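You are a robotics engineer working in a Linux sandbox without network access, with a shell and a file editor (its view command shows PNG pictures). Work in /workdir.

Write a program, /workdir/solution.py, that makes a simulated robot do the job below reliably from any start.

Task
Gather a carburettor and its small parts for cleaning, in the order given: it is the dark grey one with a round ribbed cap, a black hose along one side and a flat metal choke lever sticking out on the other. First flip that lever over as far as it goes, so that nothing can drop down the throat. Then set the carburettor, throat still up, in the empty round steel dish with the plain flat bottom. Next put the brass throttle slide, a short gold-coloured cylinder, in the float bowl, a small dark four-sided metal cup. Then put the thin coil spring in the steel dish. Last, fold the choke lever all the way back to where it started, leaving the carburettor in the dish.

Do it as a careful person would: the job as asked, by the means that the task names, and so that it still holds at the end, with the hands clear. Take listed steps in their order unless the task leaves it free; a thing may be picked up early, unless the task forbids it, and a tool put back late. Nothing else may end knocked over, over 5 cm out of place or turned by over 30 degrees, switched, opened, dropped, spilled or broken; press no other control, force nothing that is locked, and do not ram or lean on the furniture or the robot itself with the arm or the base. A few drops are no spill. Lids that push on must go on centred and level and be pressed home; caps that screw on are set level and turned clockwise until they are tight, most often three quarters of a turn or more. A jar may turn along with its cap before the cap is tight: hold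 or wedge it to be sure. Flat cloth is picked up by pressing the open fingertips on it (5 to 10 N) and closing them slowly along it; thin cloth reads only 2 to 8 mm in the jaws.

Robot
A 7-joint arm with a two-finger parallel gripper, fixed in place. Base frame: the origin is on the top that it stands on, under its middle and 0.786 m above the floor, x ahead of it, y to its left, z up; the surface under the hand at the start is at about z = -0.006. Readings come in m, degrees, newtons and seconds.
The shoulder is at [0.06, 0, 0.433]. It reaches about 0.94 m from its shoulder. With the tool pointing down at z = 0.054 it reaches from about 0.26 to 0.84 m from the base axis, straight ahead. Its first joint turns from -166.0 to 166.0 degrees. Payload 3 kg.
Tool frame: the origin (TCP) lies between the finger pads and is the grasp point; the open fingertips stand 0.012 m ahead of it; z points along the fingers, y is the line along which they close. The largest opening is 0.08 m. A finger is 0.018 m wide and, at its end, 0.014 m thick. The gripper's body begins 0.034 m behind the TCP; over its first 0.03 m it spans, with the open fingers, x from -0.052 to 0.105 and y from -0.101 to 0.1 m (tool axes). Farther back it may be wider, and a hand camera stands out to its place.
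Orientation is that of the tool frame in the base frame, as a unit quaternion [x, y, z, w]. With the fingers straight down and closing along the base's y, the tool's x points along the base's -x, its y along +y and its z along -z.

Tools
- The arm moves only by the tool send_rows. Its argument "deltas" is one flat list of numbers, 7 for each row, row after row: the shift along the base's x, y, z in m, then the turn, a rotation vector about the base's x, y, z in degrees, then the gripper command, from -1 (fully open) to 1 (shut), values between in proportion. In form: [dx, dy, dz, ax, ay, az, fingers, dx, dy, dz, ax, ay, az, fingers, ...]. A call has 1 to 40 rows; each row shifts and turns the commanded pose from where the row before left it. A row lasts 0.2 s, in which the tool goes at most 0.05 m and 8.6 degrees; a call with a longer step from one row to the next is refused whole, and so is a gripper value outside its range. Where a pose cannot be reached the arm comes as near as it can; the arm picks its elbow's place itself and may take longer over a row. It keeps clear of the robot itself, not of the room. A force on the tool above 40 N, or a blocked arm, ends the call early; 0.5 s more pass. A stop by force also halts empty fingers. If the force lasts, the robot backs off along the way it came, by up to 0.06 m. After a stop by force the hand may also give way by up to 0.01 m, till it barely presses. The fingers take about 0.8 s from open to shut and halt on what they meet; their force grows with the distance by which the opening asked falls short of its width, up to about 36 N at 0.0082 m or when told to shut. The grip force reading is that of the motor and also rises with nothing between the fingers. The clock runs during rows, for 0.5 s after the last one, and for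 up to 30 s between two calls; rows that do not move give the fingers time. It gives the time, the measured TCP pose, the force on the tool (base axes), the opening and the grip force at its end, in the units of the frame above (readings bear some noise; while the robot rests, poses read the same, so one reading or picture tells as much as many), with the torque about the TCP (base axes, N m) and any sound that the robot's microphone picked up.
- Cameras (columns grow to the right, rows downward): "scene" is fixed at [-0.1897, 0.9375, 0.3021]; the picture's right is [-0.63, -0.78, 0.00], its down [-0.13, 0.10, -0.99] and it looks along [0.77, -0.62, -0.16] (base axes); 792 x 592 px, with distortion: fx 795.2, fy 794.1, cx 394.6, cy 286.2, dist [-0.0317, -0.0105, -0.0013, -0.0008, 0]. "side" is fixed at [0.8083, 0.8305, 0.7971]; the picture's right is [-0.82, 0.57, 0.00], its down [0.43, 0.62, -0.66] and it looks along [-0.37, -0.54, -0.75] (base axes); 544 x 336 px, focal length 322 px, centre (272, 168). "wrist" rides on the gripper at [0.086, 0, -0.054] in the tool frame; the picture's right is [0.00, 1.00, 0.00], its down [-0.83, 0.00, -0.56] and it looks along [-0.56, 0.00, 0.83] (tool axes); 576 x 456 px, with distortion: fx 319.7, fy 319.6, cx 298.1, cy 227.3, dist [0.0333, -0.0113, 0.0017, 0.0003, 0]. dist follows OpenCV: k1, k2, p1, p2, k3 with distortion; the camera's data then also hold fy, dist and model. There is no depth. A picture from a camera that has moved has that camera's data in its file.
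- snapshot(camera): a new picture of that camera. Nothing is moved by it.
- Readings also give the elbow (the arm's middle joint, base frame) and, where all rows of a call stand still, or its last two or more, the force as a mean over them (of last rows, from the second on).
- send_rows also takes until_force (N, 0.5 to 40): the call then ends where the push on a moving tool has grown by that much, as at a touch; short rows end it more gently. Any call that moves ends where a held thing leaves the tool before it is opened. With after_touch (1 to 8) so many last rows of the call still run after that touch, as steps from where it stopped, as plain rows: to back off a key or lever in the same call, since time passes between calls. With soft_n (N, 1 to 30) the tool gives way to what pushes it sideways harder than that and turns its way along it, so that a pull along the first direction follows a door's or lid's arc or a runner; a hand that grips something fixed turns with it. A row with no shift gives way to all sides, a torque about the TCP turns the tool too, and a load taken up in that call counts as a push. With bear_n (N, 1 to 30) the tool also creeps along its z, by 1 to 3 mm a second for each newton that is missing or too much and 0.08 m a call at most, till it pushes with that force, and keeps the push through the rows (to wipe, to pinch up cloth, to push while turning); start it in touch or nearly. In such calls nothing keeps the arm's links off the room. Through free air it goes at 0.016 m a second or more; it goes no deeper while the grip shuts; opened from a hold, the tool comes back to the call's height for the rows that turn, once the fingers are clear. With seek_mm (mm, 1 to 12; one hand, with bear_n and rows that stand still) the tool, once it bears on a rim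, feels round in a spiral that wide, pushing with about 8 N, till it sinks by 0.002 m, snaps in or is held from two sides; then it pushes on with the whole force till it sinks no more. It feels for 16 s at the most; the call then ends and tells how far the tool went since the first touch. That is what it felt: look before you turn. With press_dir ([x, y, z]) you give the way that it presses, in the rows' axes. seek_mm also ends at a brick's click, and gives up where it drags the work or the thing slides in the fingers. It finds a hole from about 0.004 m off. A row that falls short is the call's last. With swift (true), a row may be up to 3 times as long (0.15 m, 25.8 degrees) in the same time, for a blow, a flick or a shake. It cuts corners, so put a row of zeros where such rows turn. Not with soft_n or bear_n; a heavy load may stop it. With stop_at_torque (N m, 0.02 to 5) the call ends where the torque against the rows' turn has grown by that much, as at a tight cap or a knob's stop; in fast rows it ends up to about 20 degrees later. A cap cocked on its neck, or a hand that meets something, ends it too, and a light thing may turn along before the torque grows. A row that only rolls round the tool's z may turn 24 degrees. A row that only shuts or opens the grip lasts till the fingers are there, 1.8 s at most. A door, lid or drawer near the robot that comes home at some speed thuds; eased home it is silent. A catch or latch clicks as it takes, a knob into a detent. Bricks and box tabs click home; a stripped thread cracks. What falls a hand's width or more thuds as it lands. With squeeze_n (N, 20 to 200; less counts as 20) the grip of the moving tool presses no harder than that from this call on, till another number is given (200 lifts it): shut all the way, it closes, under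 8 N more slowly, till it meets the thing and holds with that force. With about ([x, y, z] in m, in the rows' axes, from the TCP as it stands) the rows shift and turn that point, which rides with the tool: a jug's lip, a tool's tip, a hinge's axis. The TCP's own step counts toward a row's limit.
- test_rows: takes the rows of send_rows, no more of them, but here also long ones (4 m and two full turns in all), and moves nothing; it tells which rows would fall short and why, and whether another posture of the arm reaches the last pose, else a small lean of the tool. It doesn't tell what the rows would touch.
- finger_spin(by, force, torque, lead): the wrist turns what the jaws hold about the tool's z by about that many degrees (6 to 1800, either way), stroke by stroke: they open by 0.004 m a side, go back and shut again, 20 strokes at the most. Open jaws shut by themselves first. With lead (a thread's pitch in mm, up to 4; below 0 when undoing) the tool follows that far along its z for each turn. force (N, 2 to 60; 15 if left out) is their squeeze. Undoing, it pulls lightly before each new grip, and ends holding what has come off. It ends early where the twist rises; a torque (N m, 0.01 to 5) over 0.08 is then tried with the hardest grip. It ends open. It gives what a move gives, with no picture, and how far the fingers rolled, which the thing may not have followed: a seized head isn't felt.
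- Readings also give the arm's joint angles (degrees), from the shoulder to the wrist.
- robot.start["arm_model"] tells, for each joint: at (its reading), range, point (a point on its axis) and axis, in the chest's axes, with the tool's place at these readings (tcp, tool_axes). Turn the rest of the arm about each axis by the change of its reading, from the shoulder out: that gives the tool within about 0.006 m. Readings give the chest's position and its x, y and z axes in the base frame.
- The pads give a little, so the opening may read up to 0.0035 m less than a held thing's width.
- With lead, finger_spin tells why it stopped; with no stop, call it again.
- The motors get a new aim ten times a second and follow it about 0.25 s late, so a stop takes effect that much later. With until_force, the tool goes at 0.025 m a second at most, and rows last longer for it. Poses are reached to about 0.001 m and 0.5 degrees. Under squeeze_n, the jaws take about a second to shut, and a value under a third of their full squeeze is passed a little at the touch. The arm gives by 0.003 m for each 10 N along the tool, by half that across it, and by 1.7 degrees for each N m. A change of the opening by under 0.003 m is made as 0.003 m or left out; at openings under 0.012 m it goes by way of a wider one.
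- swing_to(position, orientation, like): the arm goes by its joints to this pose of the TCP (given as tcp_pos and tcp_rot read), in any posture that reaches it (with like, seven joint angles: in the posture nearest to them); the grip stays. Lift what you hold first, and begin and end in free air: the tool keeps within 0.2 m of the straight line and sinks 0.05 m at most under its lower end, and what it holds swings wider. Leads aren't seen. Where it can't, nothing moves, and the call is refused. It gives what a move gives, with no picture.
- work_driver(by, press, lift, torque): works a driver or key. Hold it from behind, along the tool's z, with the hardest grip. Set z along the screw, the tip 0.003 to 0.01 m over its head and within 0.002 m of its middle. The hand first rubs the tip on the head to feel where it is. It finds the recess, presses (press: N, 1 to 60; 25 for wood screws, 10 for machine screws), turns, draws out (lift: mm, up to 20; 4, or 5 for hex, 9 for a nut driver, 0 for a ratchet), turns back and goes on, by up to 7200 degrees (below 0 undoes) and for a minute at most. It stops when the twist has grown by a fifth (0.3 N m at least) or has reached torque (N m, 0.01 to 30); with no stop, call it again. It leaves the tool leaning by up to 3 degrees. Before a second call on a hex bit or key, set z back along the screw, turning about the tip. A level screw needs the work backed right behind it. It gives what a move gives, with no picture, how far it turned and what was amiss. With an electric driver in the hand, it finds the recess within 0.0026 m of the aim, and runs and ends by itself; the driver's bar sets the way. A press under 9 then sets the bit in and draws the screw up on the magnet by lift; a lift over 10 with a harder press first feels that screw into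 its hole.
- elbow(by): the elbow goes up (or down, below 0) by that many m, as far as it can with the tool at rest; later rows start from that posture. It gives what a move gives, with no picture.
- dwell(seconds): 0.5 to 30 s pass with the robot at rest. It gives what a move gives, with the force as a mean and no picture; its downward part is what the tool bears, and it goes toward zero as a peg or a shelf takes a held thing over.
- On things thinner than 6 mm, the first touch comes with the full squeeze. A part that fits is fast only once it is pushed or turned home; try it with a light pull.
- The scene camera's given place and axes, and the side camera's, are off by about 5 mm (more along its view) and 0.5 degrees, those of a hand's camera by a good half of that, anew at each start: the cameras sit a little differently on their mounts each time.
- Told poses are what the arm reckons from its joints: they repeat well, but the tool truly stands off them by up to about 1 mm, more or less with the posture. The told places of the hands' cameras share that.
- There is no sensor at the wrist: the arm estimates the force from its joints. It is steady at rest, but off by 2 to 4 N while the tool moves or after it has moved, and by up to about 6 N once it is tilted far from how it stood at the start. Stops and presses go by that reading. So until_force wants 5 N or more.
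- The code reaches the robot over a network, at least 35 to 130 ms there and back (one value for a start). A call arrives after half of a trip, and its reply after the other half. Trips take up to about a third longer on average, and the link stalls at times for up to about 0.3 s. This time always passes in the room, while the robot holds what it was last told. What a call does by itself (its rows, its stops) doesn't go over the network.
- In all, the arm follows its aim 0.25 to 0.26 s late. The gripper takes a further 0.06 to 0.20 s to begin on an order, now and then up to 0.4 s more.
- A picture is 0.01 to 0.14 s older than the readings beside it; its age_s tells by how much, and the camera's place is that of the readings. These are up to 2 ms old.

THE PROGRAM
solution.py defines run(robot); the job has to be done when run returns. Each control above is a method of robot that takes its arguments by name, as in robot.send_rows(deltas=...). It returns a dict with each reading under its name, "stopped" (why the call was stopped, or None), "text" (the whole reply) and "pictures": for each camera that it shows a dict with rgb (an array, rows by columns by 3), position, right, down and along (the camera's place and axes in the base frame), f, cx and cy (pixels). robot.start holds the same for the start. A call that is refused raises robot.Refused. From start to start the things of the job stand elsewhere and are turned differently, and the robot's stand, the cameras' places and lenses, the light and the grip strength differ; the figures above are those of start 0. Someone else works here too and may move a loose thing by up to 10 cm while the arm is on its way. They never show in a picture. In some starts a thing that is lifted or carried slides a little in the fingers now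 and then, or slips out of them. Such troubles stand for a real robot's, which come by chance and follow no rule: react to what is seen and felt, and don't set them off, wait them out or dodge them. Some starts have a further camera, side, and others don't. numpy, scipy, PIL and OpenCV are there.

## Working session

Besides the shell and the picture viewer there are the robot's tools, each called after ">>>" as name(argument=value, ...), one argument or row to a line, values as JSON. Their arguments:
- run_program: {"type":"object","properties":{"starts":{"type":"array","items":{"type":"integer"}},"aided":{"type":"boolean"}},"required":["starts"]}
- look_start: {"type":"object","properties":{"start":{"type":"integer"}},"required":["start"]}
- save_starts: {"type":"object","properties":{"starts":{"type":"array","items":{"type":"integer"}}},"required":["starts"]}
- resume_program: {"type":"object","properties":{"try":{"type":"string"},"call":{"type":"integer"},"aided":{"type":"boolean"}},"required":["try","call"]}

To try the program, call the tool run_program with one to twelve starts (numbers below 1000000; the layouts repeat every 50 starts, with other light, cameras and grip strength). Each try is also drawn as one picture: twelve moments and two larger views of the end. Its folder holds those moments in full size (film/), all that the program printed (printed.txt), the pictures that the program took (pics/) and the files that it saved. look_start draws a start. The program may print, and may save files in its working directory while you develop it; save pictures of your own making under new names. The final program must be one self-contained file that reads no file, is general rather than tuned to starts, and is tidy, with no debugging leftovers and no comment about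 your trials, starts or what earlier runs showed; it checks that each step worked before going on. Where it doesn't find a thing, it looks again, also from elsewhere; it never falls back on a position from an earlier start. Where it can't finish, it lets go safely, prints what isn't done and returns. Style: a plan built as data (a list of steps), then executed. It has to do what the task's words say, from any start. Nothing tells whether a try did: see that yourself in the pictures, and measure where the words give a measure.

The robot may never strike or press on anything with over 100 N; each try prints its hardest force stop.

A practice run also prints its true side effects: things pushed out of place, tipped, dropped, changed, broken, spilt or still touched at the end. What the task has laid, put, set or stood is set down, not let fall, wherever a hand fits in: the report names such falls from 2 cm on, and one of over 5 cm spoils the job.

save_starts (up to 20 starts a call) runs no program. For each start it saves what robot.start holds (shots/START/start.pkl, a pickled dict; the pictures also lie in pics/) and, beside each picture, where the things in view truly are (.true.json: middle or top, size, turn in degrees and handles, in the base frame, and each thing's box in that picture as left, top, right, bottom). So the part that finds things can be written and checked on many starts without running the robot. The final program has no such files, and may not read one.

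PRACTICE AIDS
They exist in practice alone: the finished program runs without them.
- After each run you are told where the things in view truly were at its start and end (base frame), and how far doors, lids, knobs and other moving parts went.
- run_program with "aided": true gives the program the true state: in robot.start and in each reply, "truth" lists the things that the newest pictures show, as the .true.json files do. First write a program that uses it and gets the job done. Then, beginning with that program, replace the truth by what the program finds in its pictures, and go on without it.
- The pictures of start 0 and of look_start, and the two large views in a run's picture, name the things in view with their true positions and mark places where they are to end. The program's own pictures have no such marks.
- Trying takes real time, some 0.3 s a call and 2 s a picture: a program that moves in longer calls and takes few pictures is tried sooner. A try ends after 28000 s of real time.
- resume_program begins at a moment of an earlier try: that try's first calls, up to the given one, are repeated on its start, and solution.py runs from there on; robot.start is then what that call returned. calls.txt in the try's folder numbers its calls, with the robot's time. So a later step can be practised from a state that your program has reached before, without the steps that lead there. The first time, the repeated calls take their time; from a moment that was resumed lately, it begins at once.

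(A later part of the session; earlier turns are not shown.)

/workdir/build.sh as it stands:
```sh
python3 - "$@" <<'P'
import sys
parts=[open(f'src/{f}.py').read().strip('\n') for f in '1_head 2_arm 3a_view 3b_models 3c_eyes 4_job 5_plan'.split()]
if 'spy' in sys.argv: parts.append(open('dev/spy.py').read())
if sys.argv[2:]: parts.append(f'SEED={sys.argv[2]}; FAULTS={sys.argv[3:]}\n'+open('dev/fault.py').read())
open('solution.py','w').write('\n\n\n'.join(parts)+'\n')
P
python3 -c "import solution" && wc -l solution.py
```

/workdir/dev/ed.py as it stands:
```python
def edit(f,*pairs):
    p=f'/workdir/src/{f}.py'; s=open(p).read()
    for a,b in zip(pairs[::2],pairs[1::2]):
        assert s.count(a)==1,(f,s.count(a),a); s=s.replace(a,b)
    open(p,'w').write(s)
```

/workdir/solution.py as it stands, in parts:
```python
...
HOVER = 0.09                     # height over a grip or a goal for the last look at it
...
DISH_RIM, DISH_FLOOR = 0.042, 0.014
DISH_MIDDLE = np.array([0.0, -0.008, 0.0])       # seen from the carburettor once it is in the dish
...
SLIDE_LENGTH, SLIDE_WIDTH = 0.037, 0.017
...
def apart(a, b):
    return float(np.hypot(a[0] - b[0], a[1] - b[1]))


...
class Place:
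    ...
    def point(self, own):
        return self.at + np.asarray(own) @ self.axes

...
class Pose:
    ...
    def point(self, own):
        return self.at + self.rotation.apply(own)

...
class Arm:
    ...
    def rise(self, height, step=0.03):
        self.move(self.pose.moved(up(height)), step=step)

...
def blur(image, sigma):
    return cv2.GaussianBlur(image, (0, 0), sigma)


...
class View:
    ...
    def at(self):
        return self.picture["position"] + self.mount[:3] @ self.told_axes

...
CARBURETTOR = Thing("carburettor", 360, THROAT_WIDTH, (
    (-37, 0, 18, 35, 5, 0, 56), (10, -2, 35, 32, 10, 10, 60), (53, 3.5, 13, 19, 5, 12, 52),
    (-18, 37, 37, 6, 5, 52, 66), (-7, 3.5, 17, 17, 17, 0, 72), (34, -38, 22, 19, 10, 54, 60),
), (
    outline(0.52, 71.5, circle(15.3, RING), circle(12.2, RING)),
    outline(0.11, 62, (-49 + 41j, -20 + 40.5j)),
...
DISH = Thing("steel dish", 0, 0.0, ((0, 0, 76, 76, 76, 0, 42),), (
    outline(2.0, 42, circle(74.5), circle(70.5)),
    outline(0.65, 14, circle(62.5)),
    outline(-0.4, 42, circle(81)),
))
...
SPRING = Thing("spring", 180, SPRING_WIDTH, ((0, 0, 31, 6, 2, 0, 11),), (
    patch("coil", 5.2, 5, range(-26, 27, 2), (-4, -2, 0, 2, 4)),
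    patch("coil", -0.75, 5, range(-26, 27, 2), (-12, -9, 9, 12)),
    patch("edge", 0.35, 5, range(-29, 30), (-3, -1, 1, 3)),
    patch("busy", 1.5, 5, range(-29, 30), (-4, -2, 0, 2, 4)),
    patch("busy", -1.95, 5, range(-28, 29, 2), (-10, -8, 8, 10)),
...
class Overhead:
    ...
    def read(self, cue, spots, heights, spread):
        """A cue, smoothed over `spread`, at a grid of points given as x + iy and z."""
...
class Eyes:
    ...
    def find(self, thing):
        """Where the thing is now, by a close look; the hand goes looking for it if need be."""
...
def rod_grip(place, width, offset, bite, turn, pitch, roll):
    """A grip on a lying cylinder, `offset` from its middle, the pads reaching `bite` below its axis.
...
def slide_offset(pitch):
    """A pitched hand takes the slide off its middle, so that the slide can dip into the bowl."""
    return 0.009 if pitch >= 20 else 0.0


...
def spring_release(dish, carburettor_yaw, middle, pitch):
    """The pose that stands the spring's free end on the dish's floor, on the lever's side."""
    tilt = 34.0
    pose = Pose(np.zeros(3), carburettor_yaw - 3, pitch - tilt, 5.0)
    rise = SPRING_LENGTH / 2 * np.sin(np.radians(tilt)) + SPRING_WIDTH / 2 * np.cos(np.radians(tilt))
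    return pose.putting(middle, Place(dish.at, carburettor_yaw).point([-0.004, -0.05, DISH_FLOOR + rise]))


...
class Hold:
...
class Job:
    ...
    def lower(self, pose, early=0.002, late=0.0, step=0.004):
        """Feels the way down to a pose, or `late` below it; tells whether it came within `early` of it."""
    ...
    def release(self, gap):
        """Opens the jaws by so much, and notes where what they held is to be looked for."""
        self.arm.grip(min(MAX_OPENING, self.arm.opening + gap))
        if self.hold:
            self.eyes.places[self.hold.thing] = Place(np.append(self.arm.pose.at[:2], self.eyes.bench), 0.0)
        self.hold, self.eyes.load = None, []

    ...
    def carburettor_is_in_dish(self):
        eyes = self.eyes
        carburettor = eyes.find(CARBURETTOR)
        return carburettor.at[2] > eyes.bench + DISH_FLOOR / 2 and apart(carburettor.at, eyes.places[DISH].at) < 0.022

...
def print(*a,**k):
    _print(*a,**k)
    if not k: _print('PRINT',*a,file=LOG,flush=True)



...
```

```bash
cd /workdir && python3 - <<'P'
import sys; sys.path.insert(0,'dev')
from ed import edit
edit('4_job','''        return carburettor.at[2] > eyes.bench + DISH_FLOOR / 2 and apart(carburettor.at, eyes.places[DISH].at) < 0.022
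''','''        return carburettor.at[2] > eyes.bench + DISH_FLOOR / 2 and apart(carburettor.at, eyes.places[DISH].at) < 0.022

    def carburettor_is_seated(self):
        """Whether it stands where it is clear of the dish's rim and leaves room for the spring."""
        places = self.eyes.places
        return self.carburettor_is_in_dish() and apart(places[CARBURETTOR].point(DISH_MIDDLE), places[DISH].at) < 0.008
''')
edit('5_plan','Job.set_carburettor_in_dish, Job.carburettor_is_in_dish','Job.set_carburettor_in_dish, Job.carburettor_is_seated')
P
sh build.sh; awk 'length>120{print FILENAME":"FNR": "length": "$0}' src/*.py
python3 - <<'P'
import re,ast,collections
s=open('/workdir/solution.py').read(); t=ast.parse(s)
c=collections.Counter(re.findall(r'[A-Za-z_]\w*',s))
names=set()
for n in ast.walk(t):
    if isinstance(n,(ast.FunctionDef,ast.ClassDef)): names.add(n.name)
    if isinstance(n,ast.Name) and isinstance(n.ctx,ast.Store): names.add(n.id)
    if isinstance(n,ast.alias): names.add(n.asname or n.name)
    if isinstance(n,ast.arg): names.add(n.arg)
print([n for n in names if c[n]<2])
for f in ast.walk(t):
    if isinstance(f,ast.FunctionDef):
        st={n.id for n in ast.walk(f) if isinstance(n,ast.Name) and isinstance(n.ctx,ast.Store)}|{a.arg for a in f.args.args}
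        ld={n.id for n in ast.walk(f) if isinstance(n,ast.Name) and isinstance(n.ctx,ast.Load)}
        if st-ld-{'_'}: print(f.name,st-ld)
P
sh build.sh spy 2 carburettor
```

```text
1162 solution.py
src/3b_models.py:154: 121:         xx, xy, yy = (blur(cv2.transform(a * b, np.full((1, 3), 1 / 3)), 0.6) for a, b in ((dx, dx), (dx, dy), (dy, dy)))
src/4_job.py:301: 126:                 ways = [rod_grip(slide, SLIDE_WIDTH, slide_offset(pitch), 0.0055 if pitch else 0.004, end + skew, pitch, roll)
src/4_job.py:335: 124:                 pose = spring_release(dish, eyes.places[CARBURETTOR].yaw + turn, self.hold.middle, self.hold.taken_at.pitch)
['run']
turn_lever {'eyes', '_'}
1252 solution.py
```

>>> run_program(
  starts=[53,62],
  aided=true,
)

```text
start 53: the program ran to its end; ended at 213 s after 187 calls; force stops 0; side effects: none; picture: runs/019_start53/film.png
truly, at the start (base frame, m): choke lever middle [0.363, 0.333, 0.049], turned to 0.0 degrees (shut 0.0, open 50.0); lever-choke carburettor middle [0.344, 0.369, 0.028], turned 86.0 degrees; steel parts dish middle [0.381, 0.075, 0.013], turned -112.0 degrees; brass throttle slide middle [0.329, 0.539, 0.0], turned 142.0 degrees; large float bowl middle [0.415, 0.679, 0.004], turned 41.0 degrees; throttle spring middle [0.058, 0.669, -0.003], turned -165.0 degrees; ribbed carburettor cap middle [0.4, 0.367, 0.024], turned 86.0 degrees; idle screw middle [0.378, 0.397, 0.032], turned to 0.0 degrees (shut 0.0, open 720.0); wire brush middle [0.23, -0.023, 0.012], turned 89.0 degrees
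truly, at the end (base frame, m): choke lever middle [0.425, 0.067, 0.072], turned to 50.0 degrees (shut 0.0, open 50.0); lever-choke carburettor middle [0.382, 0.088, 0.046], turned 106.0 degrees; steel parts dish middle [0.38, 0.074, 0.013], turned -113.0 degrees; brass throttle slide middle [0.416, 0.678, 0.003], turned -138.0 degrees; large float bowl middle [0.415, 0.679, 0.004], turned 41.0 degrees; throttle spring middle [0.385, 0.05, 0.011], turned -162.0 degrees; choke plate middle [0.372, 0.089, 0.065], turned to 85.0 degrees (shut 0.0, open 85.0); idle screw middle [0.403, 0.125, 0.055], turned to 0.0 degrees (shut 0.0, open 720.0); ribbed carburettor cap middle [0.436, 0.105, 0.051], turned 106.0 degrees; wire brush middle [0.23, -0.023, 0.012], turned 89.0 degrees; small cleaning brush middle [0.162, -0.058, 0.0], turned 94.0 degrees; white wrapping paper middle [0.041, 0.314, 0.012], its own corners [[0.104, 0.242, -0.008], [0.135, 0.366, -0.002], [0.0, 0.398, 0.033], [-0.04, 0.244, -0.002]], 100% lying open
truly, parts that move: choke lever turns from 0 (shut) to 50 (open) degrees: 0 at the start, 0 to 50 on the way, 50 at the end; idle screw turns from 0 (shut) to 720 (open) degrees: 0 at the start, 0 to 0 on the way, 0 at the end; choke plate turns from 0 (shut) to 85 (open) degrees: 0 at the start, 0 to 85 on the way, 85 at the end; slide in the throat slides from 0 (shut) to 1 (open) mm: 0 at the start, 0 to 0 on the way, 0 at the end
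set the carburettor in the steel dish: injected drop
fold the choke lever back: something is in the way at the choke lever
fold the choke lever back: something is in the way at the choke lever
fold the choke lever back: something is in the way at the choke lever
fold the choke lever back: something is in the way at the choke lever
fold the choke lever back: something is in the way at the choke lever
Not done: fold the choke lever back

start 62: the program ran to its end; ended at 1007 s after 836 calls; force stops 0; side effects: none; picture: runs/019_start62/film.png
truly, at the start (base frame, m): choke lever middle [0.551, -0.014, 0.056], turned to 0.0 degrees (shut 0.0, open 50.0); lever-choke carburettor middle [0.518, -0.038, 0.035], turned -176.0 degrees; steel parts dish middle [0.703, 0.025, 0.02], turned 178.0 degrees; brass throttle slide middle [0.341, -0.022, 0.007], turned 112.0 degrees; large float bowl middle [0.354, 0.105, 0.011], turned -78.0 degrees; throttle spring middle [0.184, -0.169, 0.004], turned -53.0 degrees; ribbed carburettor cap middle [0.513, 0.018, 0.031], turned -176.0 degrees; idle screw middle [0.486, -0.008, 0.039], turned to 0.0 degrees (shut 0.0, open 720.0); choke plate middle [0.515, -0.044, 0.056], turned to 0.0 degrees (shut 0.0, open 85.0)
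truly, at the end (base frame, m): choke lever middle [0.731, 0.066, 0.032], turned to 47.7 degrees (shut 0.0, open 50.0); lever-choke carburettor middle [0.703, 0.023, 0.051], turned 179.0 degrees; steel parts dish middle [0.704, 0.028, 0.02], turned 178.0 degrees; brass throttle slide middle [0.341, -0.022, 0.007], turned 112.0 degrees; large float bowl middle [0.354, 0.105, 0.011], turned -78.0 degrees; throttle spring middle [0.184, -0.169, 0.004], turned -53.0 degrees; steel pulley bush middle [0.587, -0.522, 0.019], turned -176.0 degrees; variator pulley middle [0.589, -0.599, 0.013], turned -164.0 degrees; clear plastic wrapper middle [0.67, -0.564, 0.018], its own corners [[0.729, -0.507, 0.005], [0.614, -0.517, -0.001], [0.633, -0.658, 0.007], [0.722, -0.614, 0.024]], 100% lying open; steel roller weight middle [0.666, -0.579, 0.009], turned -176.0 degrees; variator ramp plate middle [0.616, -0.468, 0.006], turned -168.0 degrees; black roller weight middle [0.663, -0.504, 0.006], turned -96.0 degrees; clutch bell middle [0.695, -0.574, 0.01], turned -146.0 degrees; steel drive face middle [0.637, -0.653, 0.003], turned -156.0 degrees; black roller weight middle [0.717, -0.638, 0.006], turned -136.0 degrees; white wrapping paper middle [0.615, -0.33, 0.019], its own corners [[0.678, -0.258, -0.001], [0.55, -0.245, 0.006], [0.537, -0.382, 0.04], [0.696, -0.401, 0.005]], 100% lying open
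truly, parts that move: choke lever turns from 0 (shut) to 50 (open) degrees: 0 at the start, 0 to 50 on the way, 47.7 at the end; idle screw turns from 0 (shut) to 720 (open) degrees: 0 at the start, 0 to 0 on the way, 0 at the end; choke plate turns from 0 (shut) to 85 (open) degrees: 0 at the start, 0 to 85 on the way, 81.2 at the end; slide in the throat slides from 0 (shut) to 1 (open) mm: 0 at the start, 0 to 0 on the way, 0 at the end; throttle drum turns from 0 (shut) to 75 (open) degrees: -0 at the start, -0 to -0 on the way, -0 at the end
set the carburettor in the steel dish: injected drop
set the carburettor in the steel dish: the carburettor is nowhere to be seen
set the carburettor in the steel dish: the carburettor is nowhere to be seen
set the carburettor in the steel dish: the carburettor is nowhere to be seen
set the carburettor in the steel dish: the carburettor is nowhere to be seen
set the carburettor in the steel dish: the carburettor is nowhere to be seen
set the carburettor in the steel dish: the carburettor is nowhere to be seen
set the carburettor in the steel dish: the carburettor is nowhere to be seen
set the carburettor in the steel dish: the carburettor is nowhere to be seen
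set the carburettor in the steel dish: the carburettor is nowhere to be seen
Not done: set the carburettor in the steel dish; put the throttle slide in the float bowl; put the spring in the steel dish; fold the choke lever back
```

```bash
cd /workdir && for s in 53 62; do grep -A22 "FAULT drop" runs/019_start$s/log.txt | grep -v "in hand" | cut -c1-150; grep -m1 -A2 "FAULT drop" runs/019_start$s/log.txt | tail -1; done; grep -A22 "STEP fold" runs/019_start53/log.txt | cut -c1-170
```

```text
FAULT drop carburettor 9 12
t64.8 n12  [0.3741, 0.0786, 0.1194] ypr 99 -0 -0 F[0.8, 2.3, 1.8] o0.04  
PRINT set the carburettor in the steel dish: injected drop
t65.9 n1  [0.3742, 0.0784, 0.1195] ypr 99 -0 -0 F[1.0, 1.9, 2.0] o0.0  
t66.9 n1  [0.3742, 0.0784, 0.1194] ypr 99 -0 -0 F[0.9, 1.9, 1.8] o0.0119  
t67.8 n2  [0.3742, 0.0786, 0.1403] ypr 99 -0 -0 F[0.3, 1.7, 1.1] o0.0119  
t69.3 n4  [0.3742, 0.0805, 0.173] ypr 99 22 0 F[-0.6, 2.0, 0.7] o0.08  
  pic 15 inspect_carburettor
    see carburettor z0 0.96 [0.387  0.0926] 13.0 err 7.6
    see steel dish z0 1.69 [0.3802 0.0742] 0.0 err 0.3
    see carburettor z14 1.27 [0.3846 0.0861] 13.6 err 1.7
STEP put the throttle slide in the float bowl bench -0.009 [ 3.   4.4  2.2 -0.7 -5.   2. ]
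    see float bowl z-0 1.19 [0.4162 0.6795] 40.7 err 1.3
t75.7 n19  [0.4016, 0.6847, 0.1199] ypr 159 22 -0 F[-1.7, 2.7, 0.8] o0.08  
  pic 16 inspect_bowl
    see float bowl z0 1.69 [0.4158 0.6793] 41.3 err 0.8
    see throttle slide z-0 1.19 [0.328 0.539] 142.4 err 1.0
    see throttle slide z-0 1.65 [0.3292 0.5391] 141.0 err 0.2
t79.5 n6  [0.3149, 0.545, 0.1208] ypr 159 22 0 F[-1.1, -0.2, 2.6] o0.08  
  pic 17 inspect_slide
        in hand [-8.7 -5.3 36.5] 81 SLID
FAULT drop carburettor 6 8
t61.2 n9  [0.7012, 0.0172, 0.1263] ypr 19 -0 -0 F[-2.1, -0.2, 0.7] o0.04  
        ~ steel parts dish [0.704, 0.028, 0.02] 178.0 0 by [1. 3. 0.] 0.0 
PRINT set the carburettor in the steel dish: injected drop
t62.4 n1  [0.7012, 0.0172, 0.1262] ypr 19 -0 -0 F[-2.1, -0.2, 0.8] o0.0  
t63.6 n1  [0.7011, 0.0172, 0.1262] ypr 19 -0 -0 F[-2.1, -0.2, 0.8] o0.012  
t64.5 n1  [0.7006, 0.0171, 0.1394] ypr 19 -0 -0 F[-0.2, 0.1, 0.6] o0.012  
t66.1 n4  [0.7046, 0.0172, 0.1799] ypr 19 22 0 F[-1.5, -1.3, 0.7] o0.0798  
  pic 14 inspect_carburettor
    see carburettor z0 0.66 [0.6736 0.0222] 203.0 err 29.4
    see steel dish z0 1.87 [0.7029 0.0276] 0.0 err 1.2
    see carburettor z14 0.61 [0.6724 0.0173] 215.7 err 31.1
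t70.1 n14  [0.6983, 0.0208, 0.1803] ypr 119 22 -0 F[-1.4, -0.8, 0.5] o0.0798  
  pic 15 inspect_carburettor
    see carburettor z0 0.62 [0.7274 0.0275] 342.0 err 24.9
    see steel dish z0 2.05 [0.703  0.0271] 0.0 err 1.3
    see carburettor z14 0.60 [0.726  0.0206] -8.6 err 23.1
    see carburettor z-0 1.05 [ 0.5166 -0.0373] 92.0 err 195.9
    see carburettor z-0 1.29 [ 0.5172 -0.0377] 94.0 err 195.4
    see carburettor z-0 1.59 [ 0.5177 -0.0374] 93.3 err 194.9
        in hand [-0.2 -1.8 39. ] 107 SLID
STEP fold the choke lever back bench -0.009 [ 3.   4.4  2.2 -0.7 -5.   2. ]
t156.4 n4  [0.3862, 0.088, 0.1728] ypr 34 22 -0 F[0.9, 2.8, 2.8] o0.0795  
  pic 30 inspect_carburettor
    see carburettor z0 0.95 [0.39   0.0918] 16.3 err 6.6
    see steel dish z0 1.83 [0.3798 0.0746] 0.0 err 0.6
    see carburettor z14 1.16 [0.3834 0.0891] 14.3 err 0.6
    lever 47.0 50.0
t160.2 n14  [0.4367, 0.0594, 0.1782] ypr 135 0 0 F[-1.0, 1.2, 1.1] o0.0244  
  pic 31 confirm_carburettor
    see carburettor z0 1.02 [0.369  0.0987] 20.6 err 17.9
    see steel dish z0 1.50 [0.3812 0.0737] 0.0 err 1.2
    see carburettor z14 1.18 [0.3761 0.09  ] 20.6 err 8.0
t161.6 n2  [0.4315, 0.0661, 0.0954] ypr 141 -0 0 F[0.4, -0.7, 1.1] o0.0244  
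t163.6 n7 feel [0.4324, 0.0671, 0.0774] ypr 142 -0 -0 F[0.7, 2.3, 3.4] o0.0244 stopped in row 7: the force on the tool changed by as much as was asked; the commanded pos 
t164.6 n3 feel [0.4324, 0.0669, 0.0773] ypr 142 -0 -0 F[0.5, 1.7, 1.1] o0.0244 stopped in row 2: the force on the tool changed by as much as was asked; the commanded pos 
PRINT fold the choke lever back: something is in the way at the choke lever
t165.9 n4  [0.4321, 0.0668, 0.1398] ypr 142 -0 -0 F[0.1, -0.7, 0.3] o0.0244  
t168.0 n7  [0.3748, 0.092, 0.1723] ypr 102 22 0 F[0.3, 0.8, 1.4] o0.0795  
  pic 32 inspect_carburettor
    see carburettor z0 0.99 [0.384  0.0942] 15.7 err 5.3
    see steel dish z0 1.71 [0.3805 0.0739] 0.0 err 0.5
    see carburettor z14 1.31 [0.3824 0.0889] 16.4 err 0.6
    lever 43.5 50.0
```

```bash
cd /workdir && python3 - <<'P'
import sys; sys.path.insert(0,'dev')
from ed import edit
edit('4_job','''    def carburettor_is_seated(self):
        """Whether it stands where it is clear of the dish's rim and leaves room for the spring."""
        places = self.eyes.places
        return self.carburettor_is_in_dish() and apart(places[CARBURETTOR].point(DISH_MIDDLE), places[DISH].at) < 0.008
''','''    def carburettor_is_seated(self):
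        """One that has fallen into the dish may be propped on the rim, and has to be set down anew."""
        return CARBURETTOR in self.set_down and self.carburettor_is_in_dish()
''',
'''        self.hold = None
        self.spring_let_go = False
''','''        self.hold = None
        self.set_down = set()        # the things that last left the jaws at their goal
''',
'''        self.hold = Hold(thing, self.arm.pose, place)
''','''        self.set_down.discard(thing)
        self.hold = Hold(thing, self.arm.pose, place)
''',
'''    def withdraw(self):''','''    def leave(self, gap, step=0.03):
        """Lets go of the held thing at its goal and lifts the hand away."""
        self.set_down.add(self.hold.thing)
        self.release(gap)
        self.arm.rise(HOVER, step)

    def withdraw(self):''',
'''        self.release(0.014)
        arm.rise(HOVER)
''','''        self.leave(0.014)
''',
'''        self.release(0.007)
        arm.rise(HOVER)
''','''        self.leave(0.007)
''',
'''        self.release(0.006)
        self.spring_let_go = True
        arm.rise(HOVER, step=0.02)
''','''        self.leave(0.006, step=0.02)
''',
'''        self.spring_let_go = False
        eyes.find(SPRING)
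''','''        self.set_down.discard(SPRING)
        eyes.find(SPRING)
''',
'''        return self.spring_let_go''','''        return SPRING in self.set_down''',
'''        if not self.lower(grip, early=0.005, late=0.004, step=0.002):
''','''        if not any(self.lower(grip, early, late=0.004, step=0.002) for early in (0.005, 0.009)):
''',
'''        arm, eyes = self.arm, self.eyes
        angle = np.clip(''','''        arm = self.arm
        angle = np.clip(''',
'''                ways = [rod_grip(slide, SLIDE_WIDTH, slide_offset(pitch), 0.0055 if pitch else 0.004, end + skew, pitch, roll)
''','''                bite = 0.0055 if pitch else 0.004
                ways = [rod_grip(slide, SLIDE_WIDTH, slide_offset(pitch), bite, end + skew, pitch, roll)
''',
'''                pose = spring_release(dish, eyes.places[CARBURETTOR].yaw + turn, self.hold.middle, self.hold.taken_at.pitch)
''','''                yaw = eyes.places[CARBURETTOR].yaw + turn
                pose = spring_release(dish, yaw, self.hold.middle, self.hold.taken_at.pitch)
''')
edit('3b_models','''        xx, xy, yy = (blur(cv2.transform(a * b, np.full((1, 3), 1 / 3)), 0.6) for a, b in ((dx, dx), (dx, dy), (dy, dy)))
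''','''        xx, xy, yy = (blur(cv2.transform(term, np.full((1, 3), 1 / 3)), 0.6) for term in (dx * dx, dx * dy, dy * dy))
''')
P
sh build.sh spy; echo 'del PLAN[1]' >> solution.py; awk '{print}' runs/019_start53/calls.txt | sed -n 50,64p | cut -c1-120
```

```text
1230 solution.py
50 54.5 s snapshot
51 55.7 s send_rows
52 58.8 s send_rows
53 60.4 s send_rows
54 61.8 s send_rows
55 61.8 s test_rows
56 64.8 s send_rows
57 65.9 s send_rows
58 66.9 s send_rows
59 67.8 s send_rows
60 67.9 s test_rows
61 69.3 s send_rows
62 69.3 s snapshot
63 71.1 s test_rows
64 75.7 s send_rows
```

>>> resume_program(
  try="019_start53",
  call=61,
  aided=true,
)

```text
start 53: the program ran to its end; ended at 607 s after 504 calls; force stops 0; side effects: none; picture: runs/020_start53/film.png
truly, at the start (base frame, m): choke lever middle [0.363, 0.333, 0.049], turned to 0.0 degrees (shut 0.0, open 50.0); lever-choke carburettor middle [0.344, 0.369, 0.028], turned 86.0 degrees; steel parts dish middle [0.381, 0.075, 0.013], turned -112.0 degrees; brass throttle slide middle [0.329, 0.539, 0.0], turned 142.0 degrees; large float bowl middle [0.415, 0.679, 0.004], turned 41.0 degrees; throttle spring middle [0.058, 0.669, -0.003], turned -165.0 degrees; ribbed carburettor cap middle [0.4, 0.367, 0.024], turned 86.0 degrees; idle screw middle [0.378, 0.397, 0.032], turned to 0.0 degrees (shut 0.0, open 720.0); wire brush middle [0.23, -0.023, 0.012], turned 89.0 degrees
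truly, at the end (base frame, m): choke lever middle [0.421, 0.055, 0.063], turned to 50.0 degrees (shut 0.0, open 50.0); lever-choke carburettor middle [0.379, 0.083, 0.042], turned 96.0 degrees; steel parts dish middle [0.38, 0.074, 0.013], turned -114.0 degrees; brass throttle slide middle [0.413, 0.681, 0.003], turned -141.0 degrees; large float bowl middle [0.415, 0.679, 0.004], turned 41.0 degrees; throttle spring middle [0.058, 0.669, -0.003], turned -165.0 degrees; choke plate middle [0.372, 0.086, 0.063], turned to 85.0 degrees (shut 0.0, open 85.0); idle screw middle [0.407, 0.116, 0.046], turned to 0.0 degrees (shut 0.0, open 720.0); ribbed carburettor cap middle [0.434, 0.09, 0.038], turned 96.0 degrees; wire brush middle [0.23, -0.023, 0.012], turned 89.0 degrees; small cleaning brush middle [0.162, -0.058, 0.0], turned 94.0 degrees; white wrapping paper middle [0.041, 0.314, 0.012], its own corners [[0.104, 0.242, -0.008], [0.135, 0.366, -0.002], [0.0, 0.398, 0.033], [-0.04, 0.244, -0.002]], 100% lying open; paper offcut middle [0.102, 0.433, 0.016], its own corners [[0.136, 0.382, 0.008], [0.112, 0.479, -0.008], [0.087, 0.469, 0.012], [0.073, 0.395, 0.049]], 100% lying open
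truly, parts that move: choke lever turns from 0 (shut) to 50 (open) degrees: 0 at the start, 0 to 50 on the way, 50 at the end; idle screw turns from 0 (shut) to 720 (open) degrees: 0 at the start, 0 to 0 on the way, 0 at the end; choke plate turns from 0 (shut) to 85 (open) degrees: 85 at the start, 85 to 85 on the way, 85 at the end
set the carburettor in the steel dish: something is in the way at the carburettor's throat
put the spring in the steel dish: the spring is nowhere to be seen
put the spring in the steel dish: the spring is nowhere to be seen
put the spring in the steel dish: the spring is nowhere to be seen
put the spring in the steel dish: the spring is nowhere to be seen
put the spring in the steel dish: the spring is nowhere to be seen
Not done: put the spring in the steel dish; fold the choke lever back
```

```bash
cd /workdir && awk '/STEP set/,/STEP put the thr/' runs/020_start53/log.txt | cut -c1-130 | grep -v "z0 0\.\|dish z"; grep "see spring" runs/020_start53/log.txt | sort -k4 -r | head -5; python3 -c "
import numpy as np; print(np.hypot(0.382-0.058,0.088-0.669), np.hypot(0.344-0.058,0.369-0.669))"; awk '/STEP put the spring/,0' runs/020_start53/log.txt | grep -o "^t[0-9.]* n[0-9]*  \[[^]]*\]" | sed 's/.*\[//;s/\]//' | awk -F, '{d=sqrt(($1-0.058)^2+($2-0.669)^2); if(m==""||d<m)m=d}END{print "nearest hand to spring",m}'
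```

```text
STEP set the carburettor in the steel dish bench -0.0084 [ 3.5  4.4  2.4  0.1 -3.2  1.2]
t88.1 n2  [0.412, 0.079, 0.1699] ypr -171 11 0 F[-1.0, -1.4, 2.9] o0.08  
  pic 7 inspect_dish
t89.3 n2  [0.4104, 0.0886, 0.1705] ypr -171 11 0 F[-0.1, 1.3, 2.1] o0.08  
  pic 8 inspect_carburettor
    see carburettor z0 1.01 [0.3728 0.084 ] 11.3 err 13.2
    see carburettor z14 1.23 [0.3791 0.0836] 11.6 err 7.0
t92.9 n13  [0.3715, 0.0856, 0.1684] ypr 101 0 -0 F[0.0, 1.5, 1.7] o0.0458  
  pic 9 confirm_carburettor
    see carburettor z14 1.14 [0.3844 0.0873] 16.3 err 2.8
t94.5 n2  [0.3771, 0.0893, 0.0947] ypr 106 -0 -0 F[-1.1, 0.3, 0.1] o0.0458  
t96.5 n11 feel [0.3778, 0.0894, 0.0866] ypr 106 -0 -1 F[-2.1, -0.1, 2.3] o0.0458 stopped in row 8: the force on the tool changed b
t97.6 n7 feel [0.3781, 0.089, 0.0869] ypr 106 0 -0 F[0.3, 1.1, 4.6] o0.0461 stopped in row 2: the force on the tool changed by as 
t98.9 n7 feel [0.3784, 0.089, 0.0869] ypr 106 -0 -0 F[0.9, 1.6, 2.4] o0.0461 stopped in row 4: the force on the tool changed by as
t100.2 n7 feel [0.3781, 0.0895, 0.0871] ypr 106 -0 -0 F[1.8, 0.9, 3.5] o0.0461 stopped in row 4: the force on the tool changed by 
PRINT set the carburettor in the steel dish: something is in the way at the carburettor's throat
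t101.3 n3  [0.3767, 0.0888, 0.1388] ypr 106 -0 0 F[0.3, 0.6, 2.9] o0.0458  
t103.5 n8  [0.3789, 0.0769, 0.1741] ypr 106 22 0 F[0.7, 1.0, 1.8] o0.08  
  pic 10 inspect_dish
t104.8 n2  [0.3843, 0.0899, 0.1731] ypr 106 22 0 F[-0.5, 1.6, 1.1] o0.08  
  pic 11 inspect_carburettor
    see carburettor z0 1.02 [0.3842 0.0908] 12.0 err 5.9
    see carburettor z14 1.31 [0.3829 0.085 ] 13.3 err 2.1
t106.7 n4  [0.3751, 0.0867, 0.167] ypr 103 0 -0 F[-0.5, 1.0, 2.4] o0.0458  
  pic 12 confirm_carburettor
    see carburettor z14 1.16 [0.3832 0.0866] 16.3 err 2.4
t108.1 n2  [0.3758, 0.0881, 0.0957] ypr 106 -0 0 F[0.4, -1.4, 1.2] o0.0458  
t110.3 n12 feel [0.3767, 0.0886, 0.0863] ypr 106 -0 -0 F[0.2, 0.1, 5.2] o0.0458 stopped in row 8: the force on the tool changed by
t111.5 n7 feel [0.3771, 0.0887, 0.0863] ypr 106 0 -0 F[-0.2, 0.4, 3.1] o0.0458 stopped in row 3: the force on the tool changed by 
t112.7 n7 feel [0.3777, 0.0884, 0.0865] ypr 106 0 -0 F[0.7, -0.4, 3.7] o0.0461 stopped in row 3: the force on the tool changed by 
t113.9 n1  [0.3743, 0.0881, 0.0862] ypr 106 0 0 F[-2.0, 0.1, 2.5] o0.0316  
t115.0 n3  [0.3758, 0.0874, 0.1284] ypr 106 -0 0 F[-0.7, 1.8, -3.7] o0.0307  
        in hand [ 0.6  0.8 -1.2] 87 
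t116.0 n2  [0.3711, 0.0764, 0.1281] ypr 106 -0 0 F[0.0, 3.0, -4.0] o0.0307  
        in hand [ 0.9  0.2 -1.5] 87 
  pic 13 confirm_dish
t118.6 n9 feel [0.3711, 0.0754, 0.0939] ypr 106 -0 -0 F[-1.2, 0.9, -1.9] o0.0307  
        in hand [ 1.   0.2 -1.7] 87 
t119.8 n3 feel [0.3683, 0.0831, 0.0932] ypr 106 0 -0 F[1.1, 0.3, -3.6] o0.0307  
        in hand [ 1.2  0.7 -1.4] 87 
t121.4 n14 feel [0.3683, 0.0838, 0.0865] ypr 106 0 -0 F[-0.5, 1.0, -4.0] o0.0307 stopped in row 6: the force on the tool changed b
        in hand [ 1.9  0.9 -1.1] 87 
t122.4 n1  [0.3684, 0.0838, 0.0866] ypr 106 0 -0 F[1.3, 0.3, 1.7] o0.0447  
        in hand [-0.5 -1.8  0. ] 90 
t123.8 n3  [0.3683, 0.0832, 0.1758] ypr 106 0 -0 F[0.5, 0.4, 0.3] o0.0447  
t125.4 n4  [0.3682, 0.0861, 0.1739] ypr 107 22 -0 F[1.4, 1.5, 1.9] o0.0795  
  pic 14 inspect_carburettor
    see carburettor z0 1.32 [0.3812 0.0868] 4.4 err 4.3
    see carburettor z14 1.53 [0.3789 0.0822] 5.7 err 0.8
STEP put the throttle slide in the float bowl bench -0.0084 [ 3.5  4.4  2.4  0.1 -3.2  1.2]
    see spring z0 3.96 [0.06   0.6717] 18.7 err 3.4
    see spring z0 3.96 [0.06   0.6717] 18.7 err 3.4
    see spring z-0 3.57 [0.0601 0.671 ] 18.7 err 2.9
    see spring z-0 3.57 [0.0601 0.671 ] 18.7 err 2.9
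    see spring z-0 3.57 [0.0601 0.671 ] 18.7 err 2.9
0.6652345451042061 0.41448281025876094
nearest hand to spring 0.261929
```

```bash
cd /workdir && sh build.sh && cp solution.py old/final_a.py && awk 'length>120' solution.py | wc -l; grep -n -i "open(\|pickle\|truth\|FAULT\|log(\|del PLAN" solution.py | grep -v "np.log"; tail -48 solution.py
```

```text
1166 solution.py
0
        return SPRING in self.set_down


# ---------------------------------------------------------------- the plan

@dataclass(frozen=True)
class Step:
    wording: str
    act: Callable
    is_done: Callable


PLAN = [
    Step("find the carburettor", Job.get_bearings, Job.sees_carburettor),
    Step("flip the choke lever over", Job.flip_lever, Job.lever_is_flipped),
    Step("set the carburettor in the steel dish", Job.set_carburettor_in_dish, Job.carburettor_is_seated),
    Step("put the throttle slide in the float bowl", Job.put_slide_in_bowl, Job.slide_is_in_bowl),
    Step("put the spring in the steel dish", Job.put_spring_in_dish, Job.spring_is_in_dish),
    Step("fold the choke lever back", Job.fold_lever, Job.lever_is_folded),
]
ATTEMPTS = 5


def carry_out(job, step):
    """Tries a step until it is seen to be done; tells whether it came to that."""
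    def attempt(action):
        try:
            return action(job)
        except (Setback, job.arm.robot.Refused) as trouble:
            print(f"{step.wording}: {trouble}")
            with suppress(Setback, job.arm.robot.Refused):
                job.withdraw()
            return False

    for _ in range(ATTEMPTS):
        attempt(step.act)
        if attempt(step.is_done):
            return True
    return False


def run(robot):
    job = Job(robot)
    for number, step in enumerate(PLAN):
        if not carry_out(job, step):
            print("Not done:", "; ".join(left.wording for left in PLAN[number:]))
            return
    print("All steps are done.")
```

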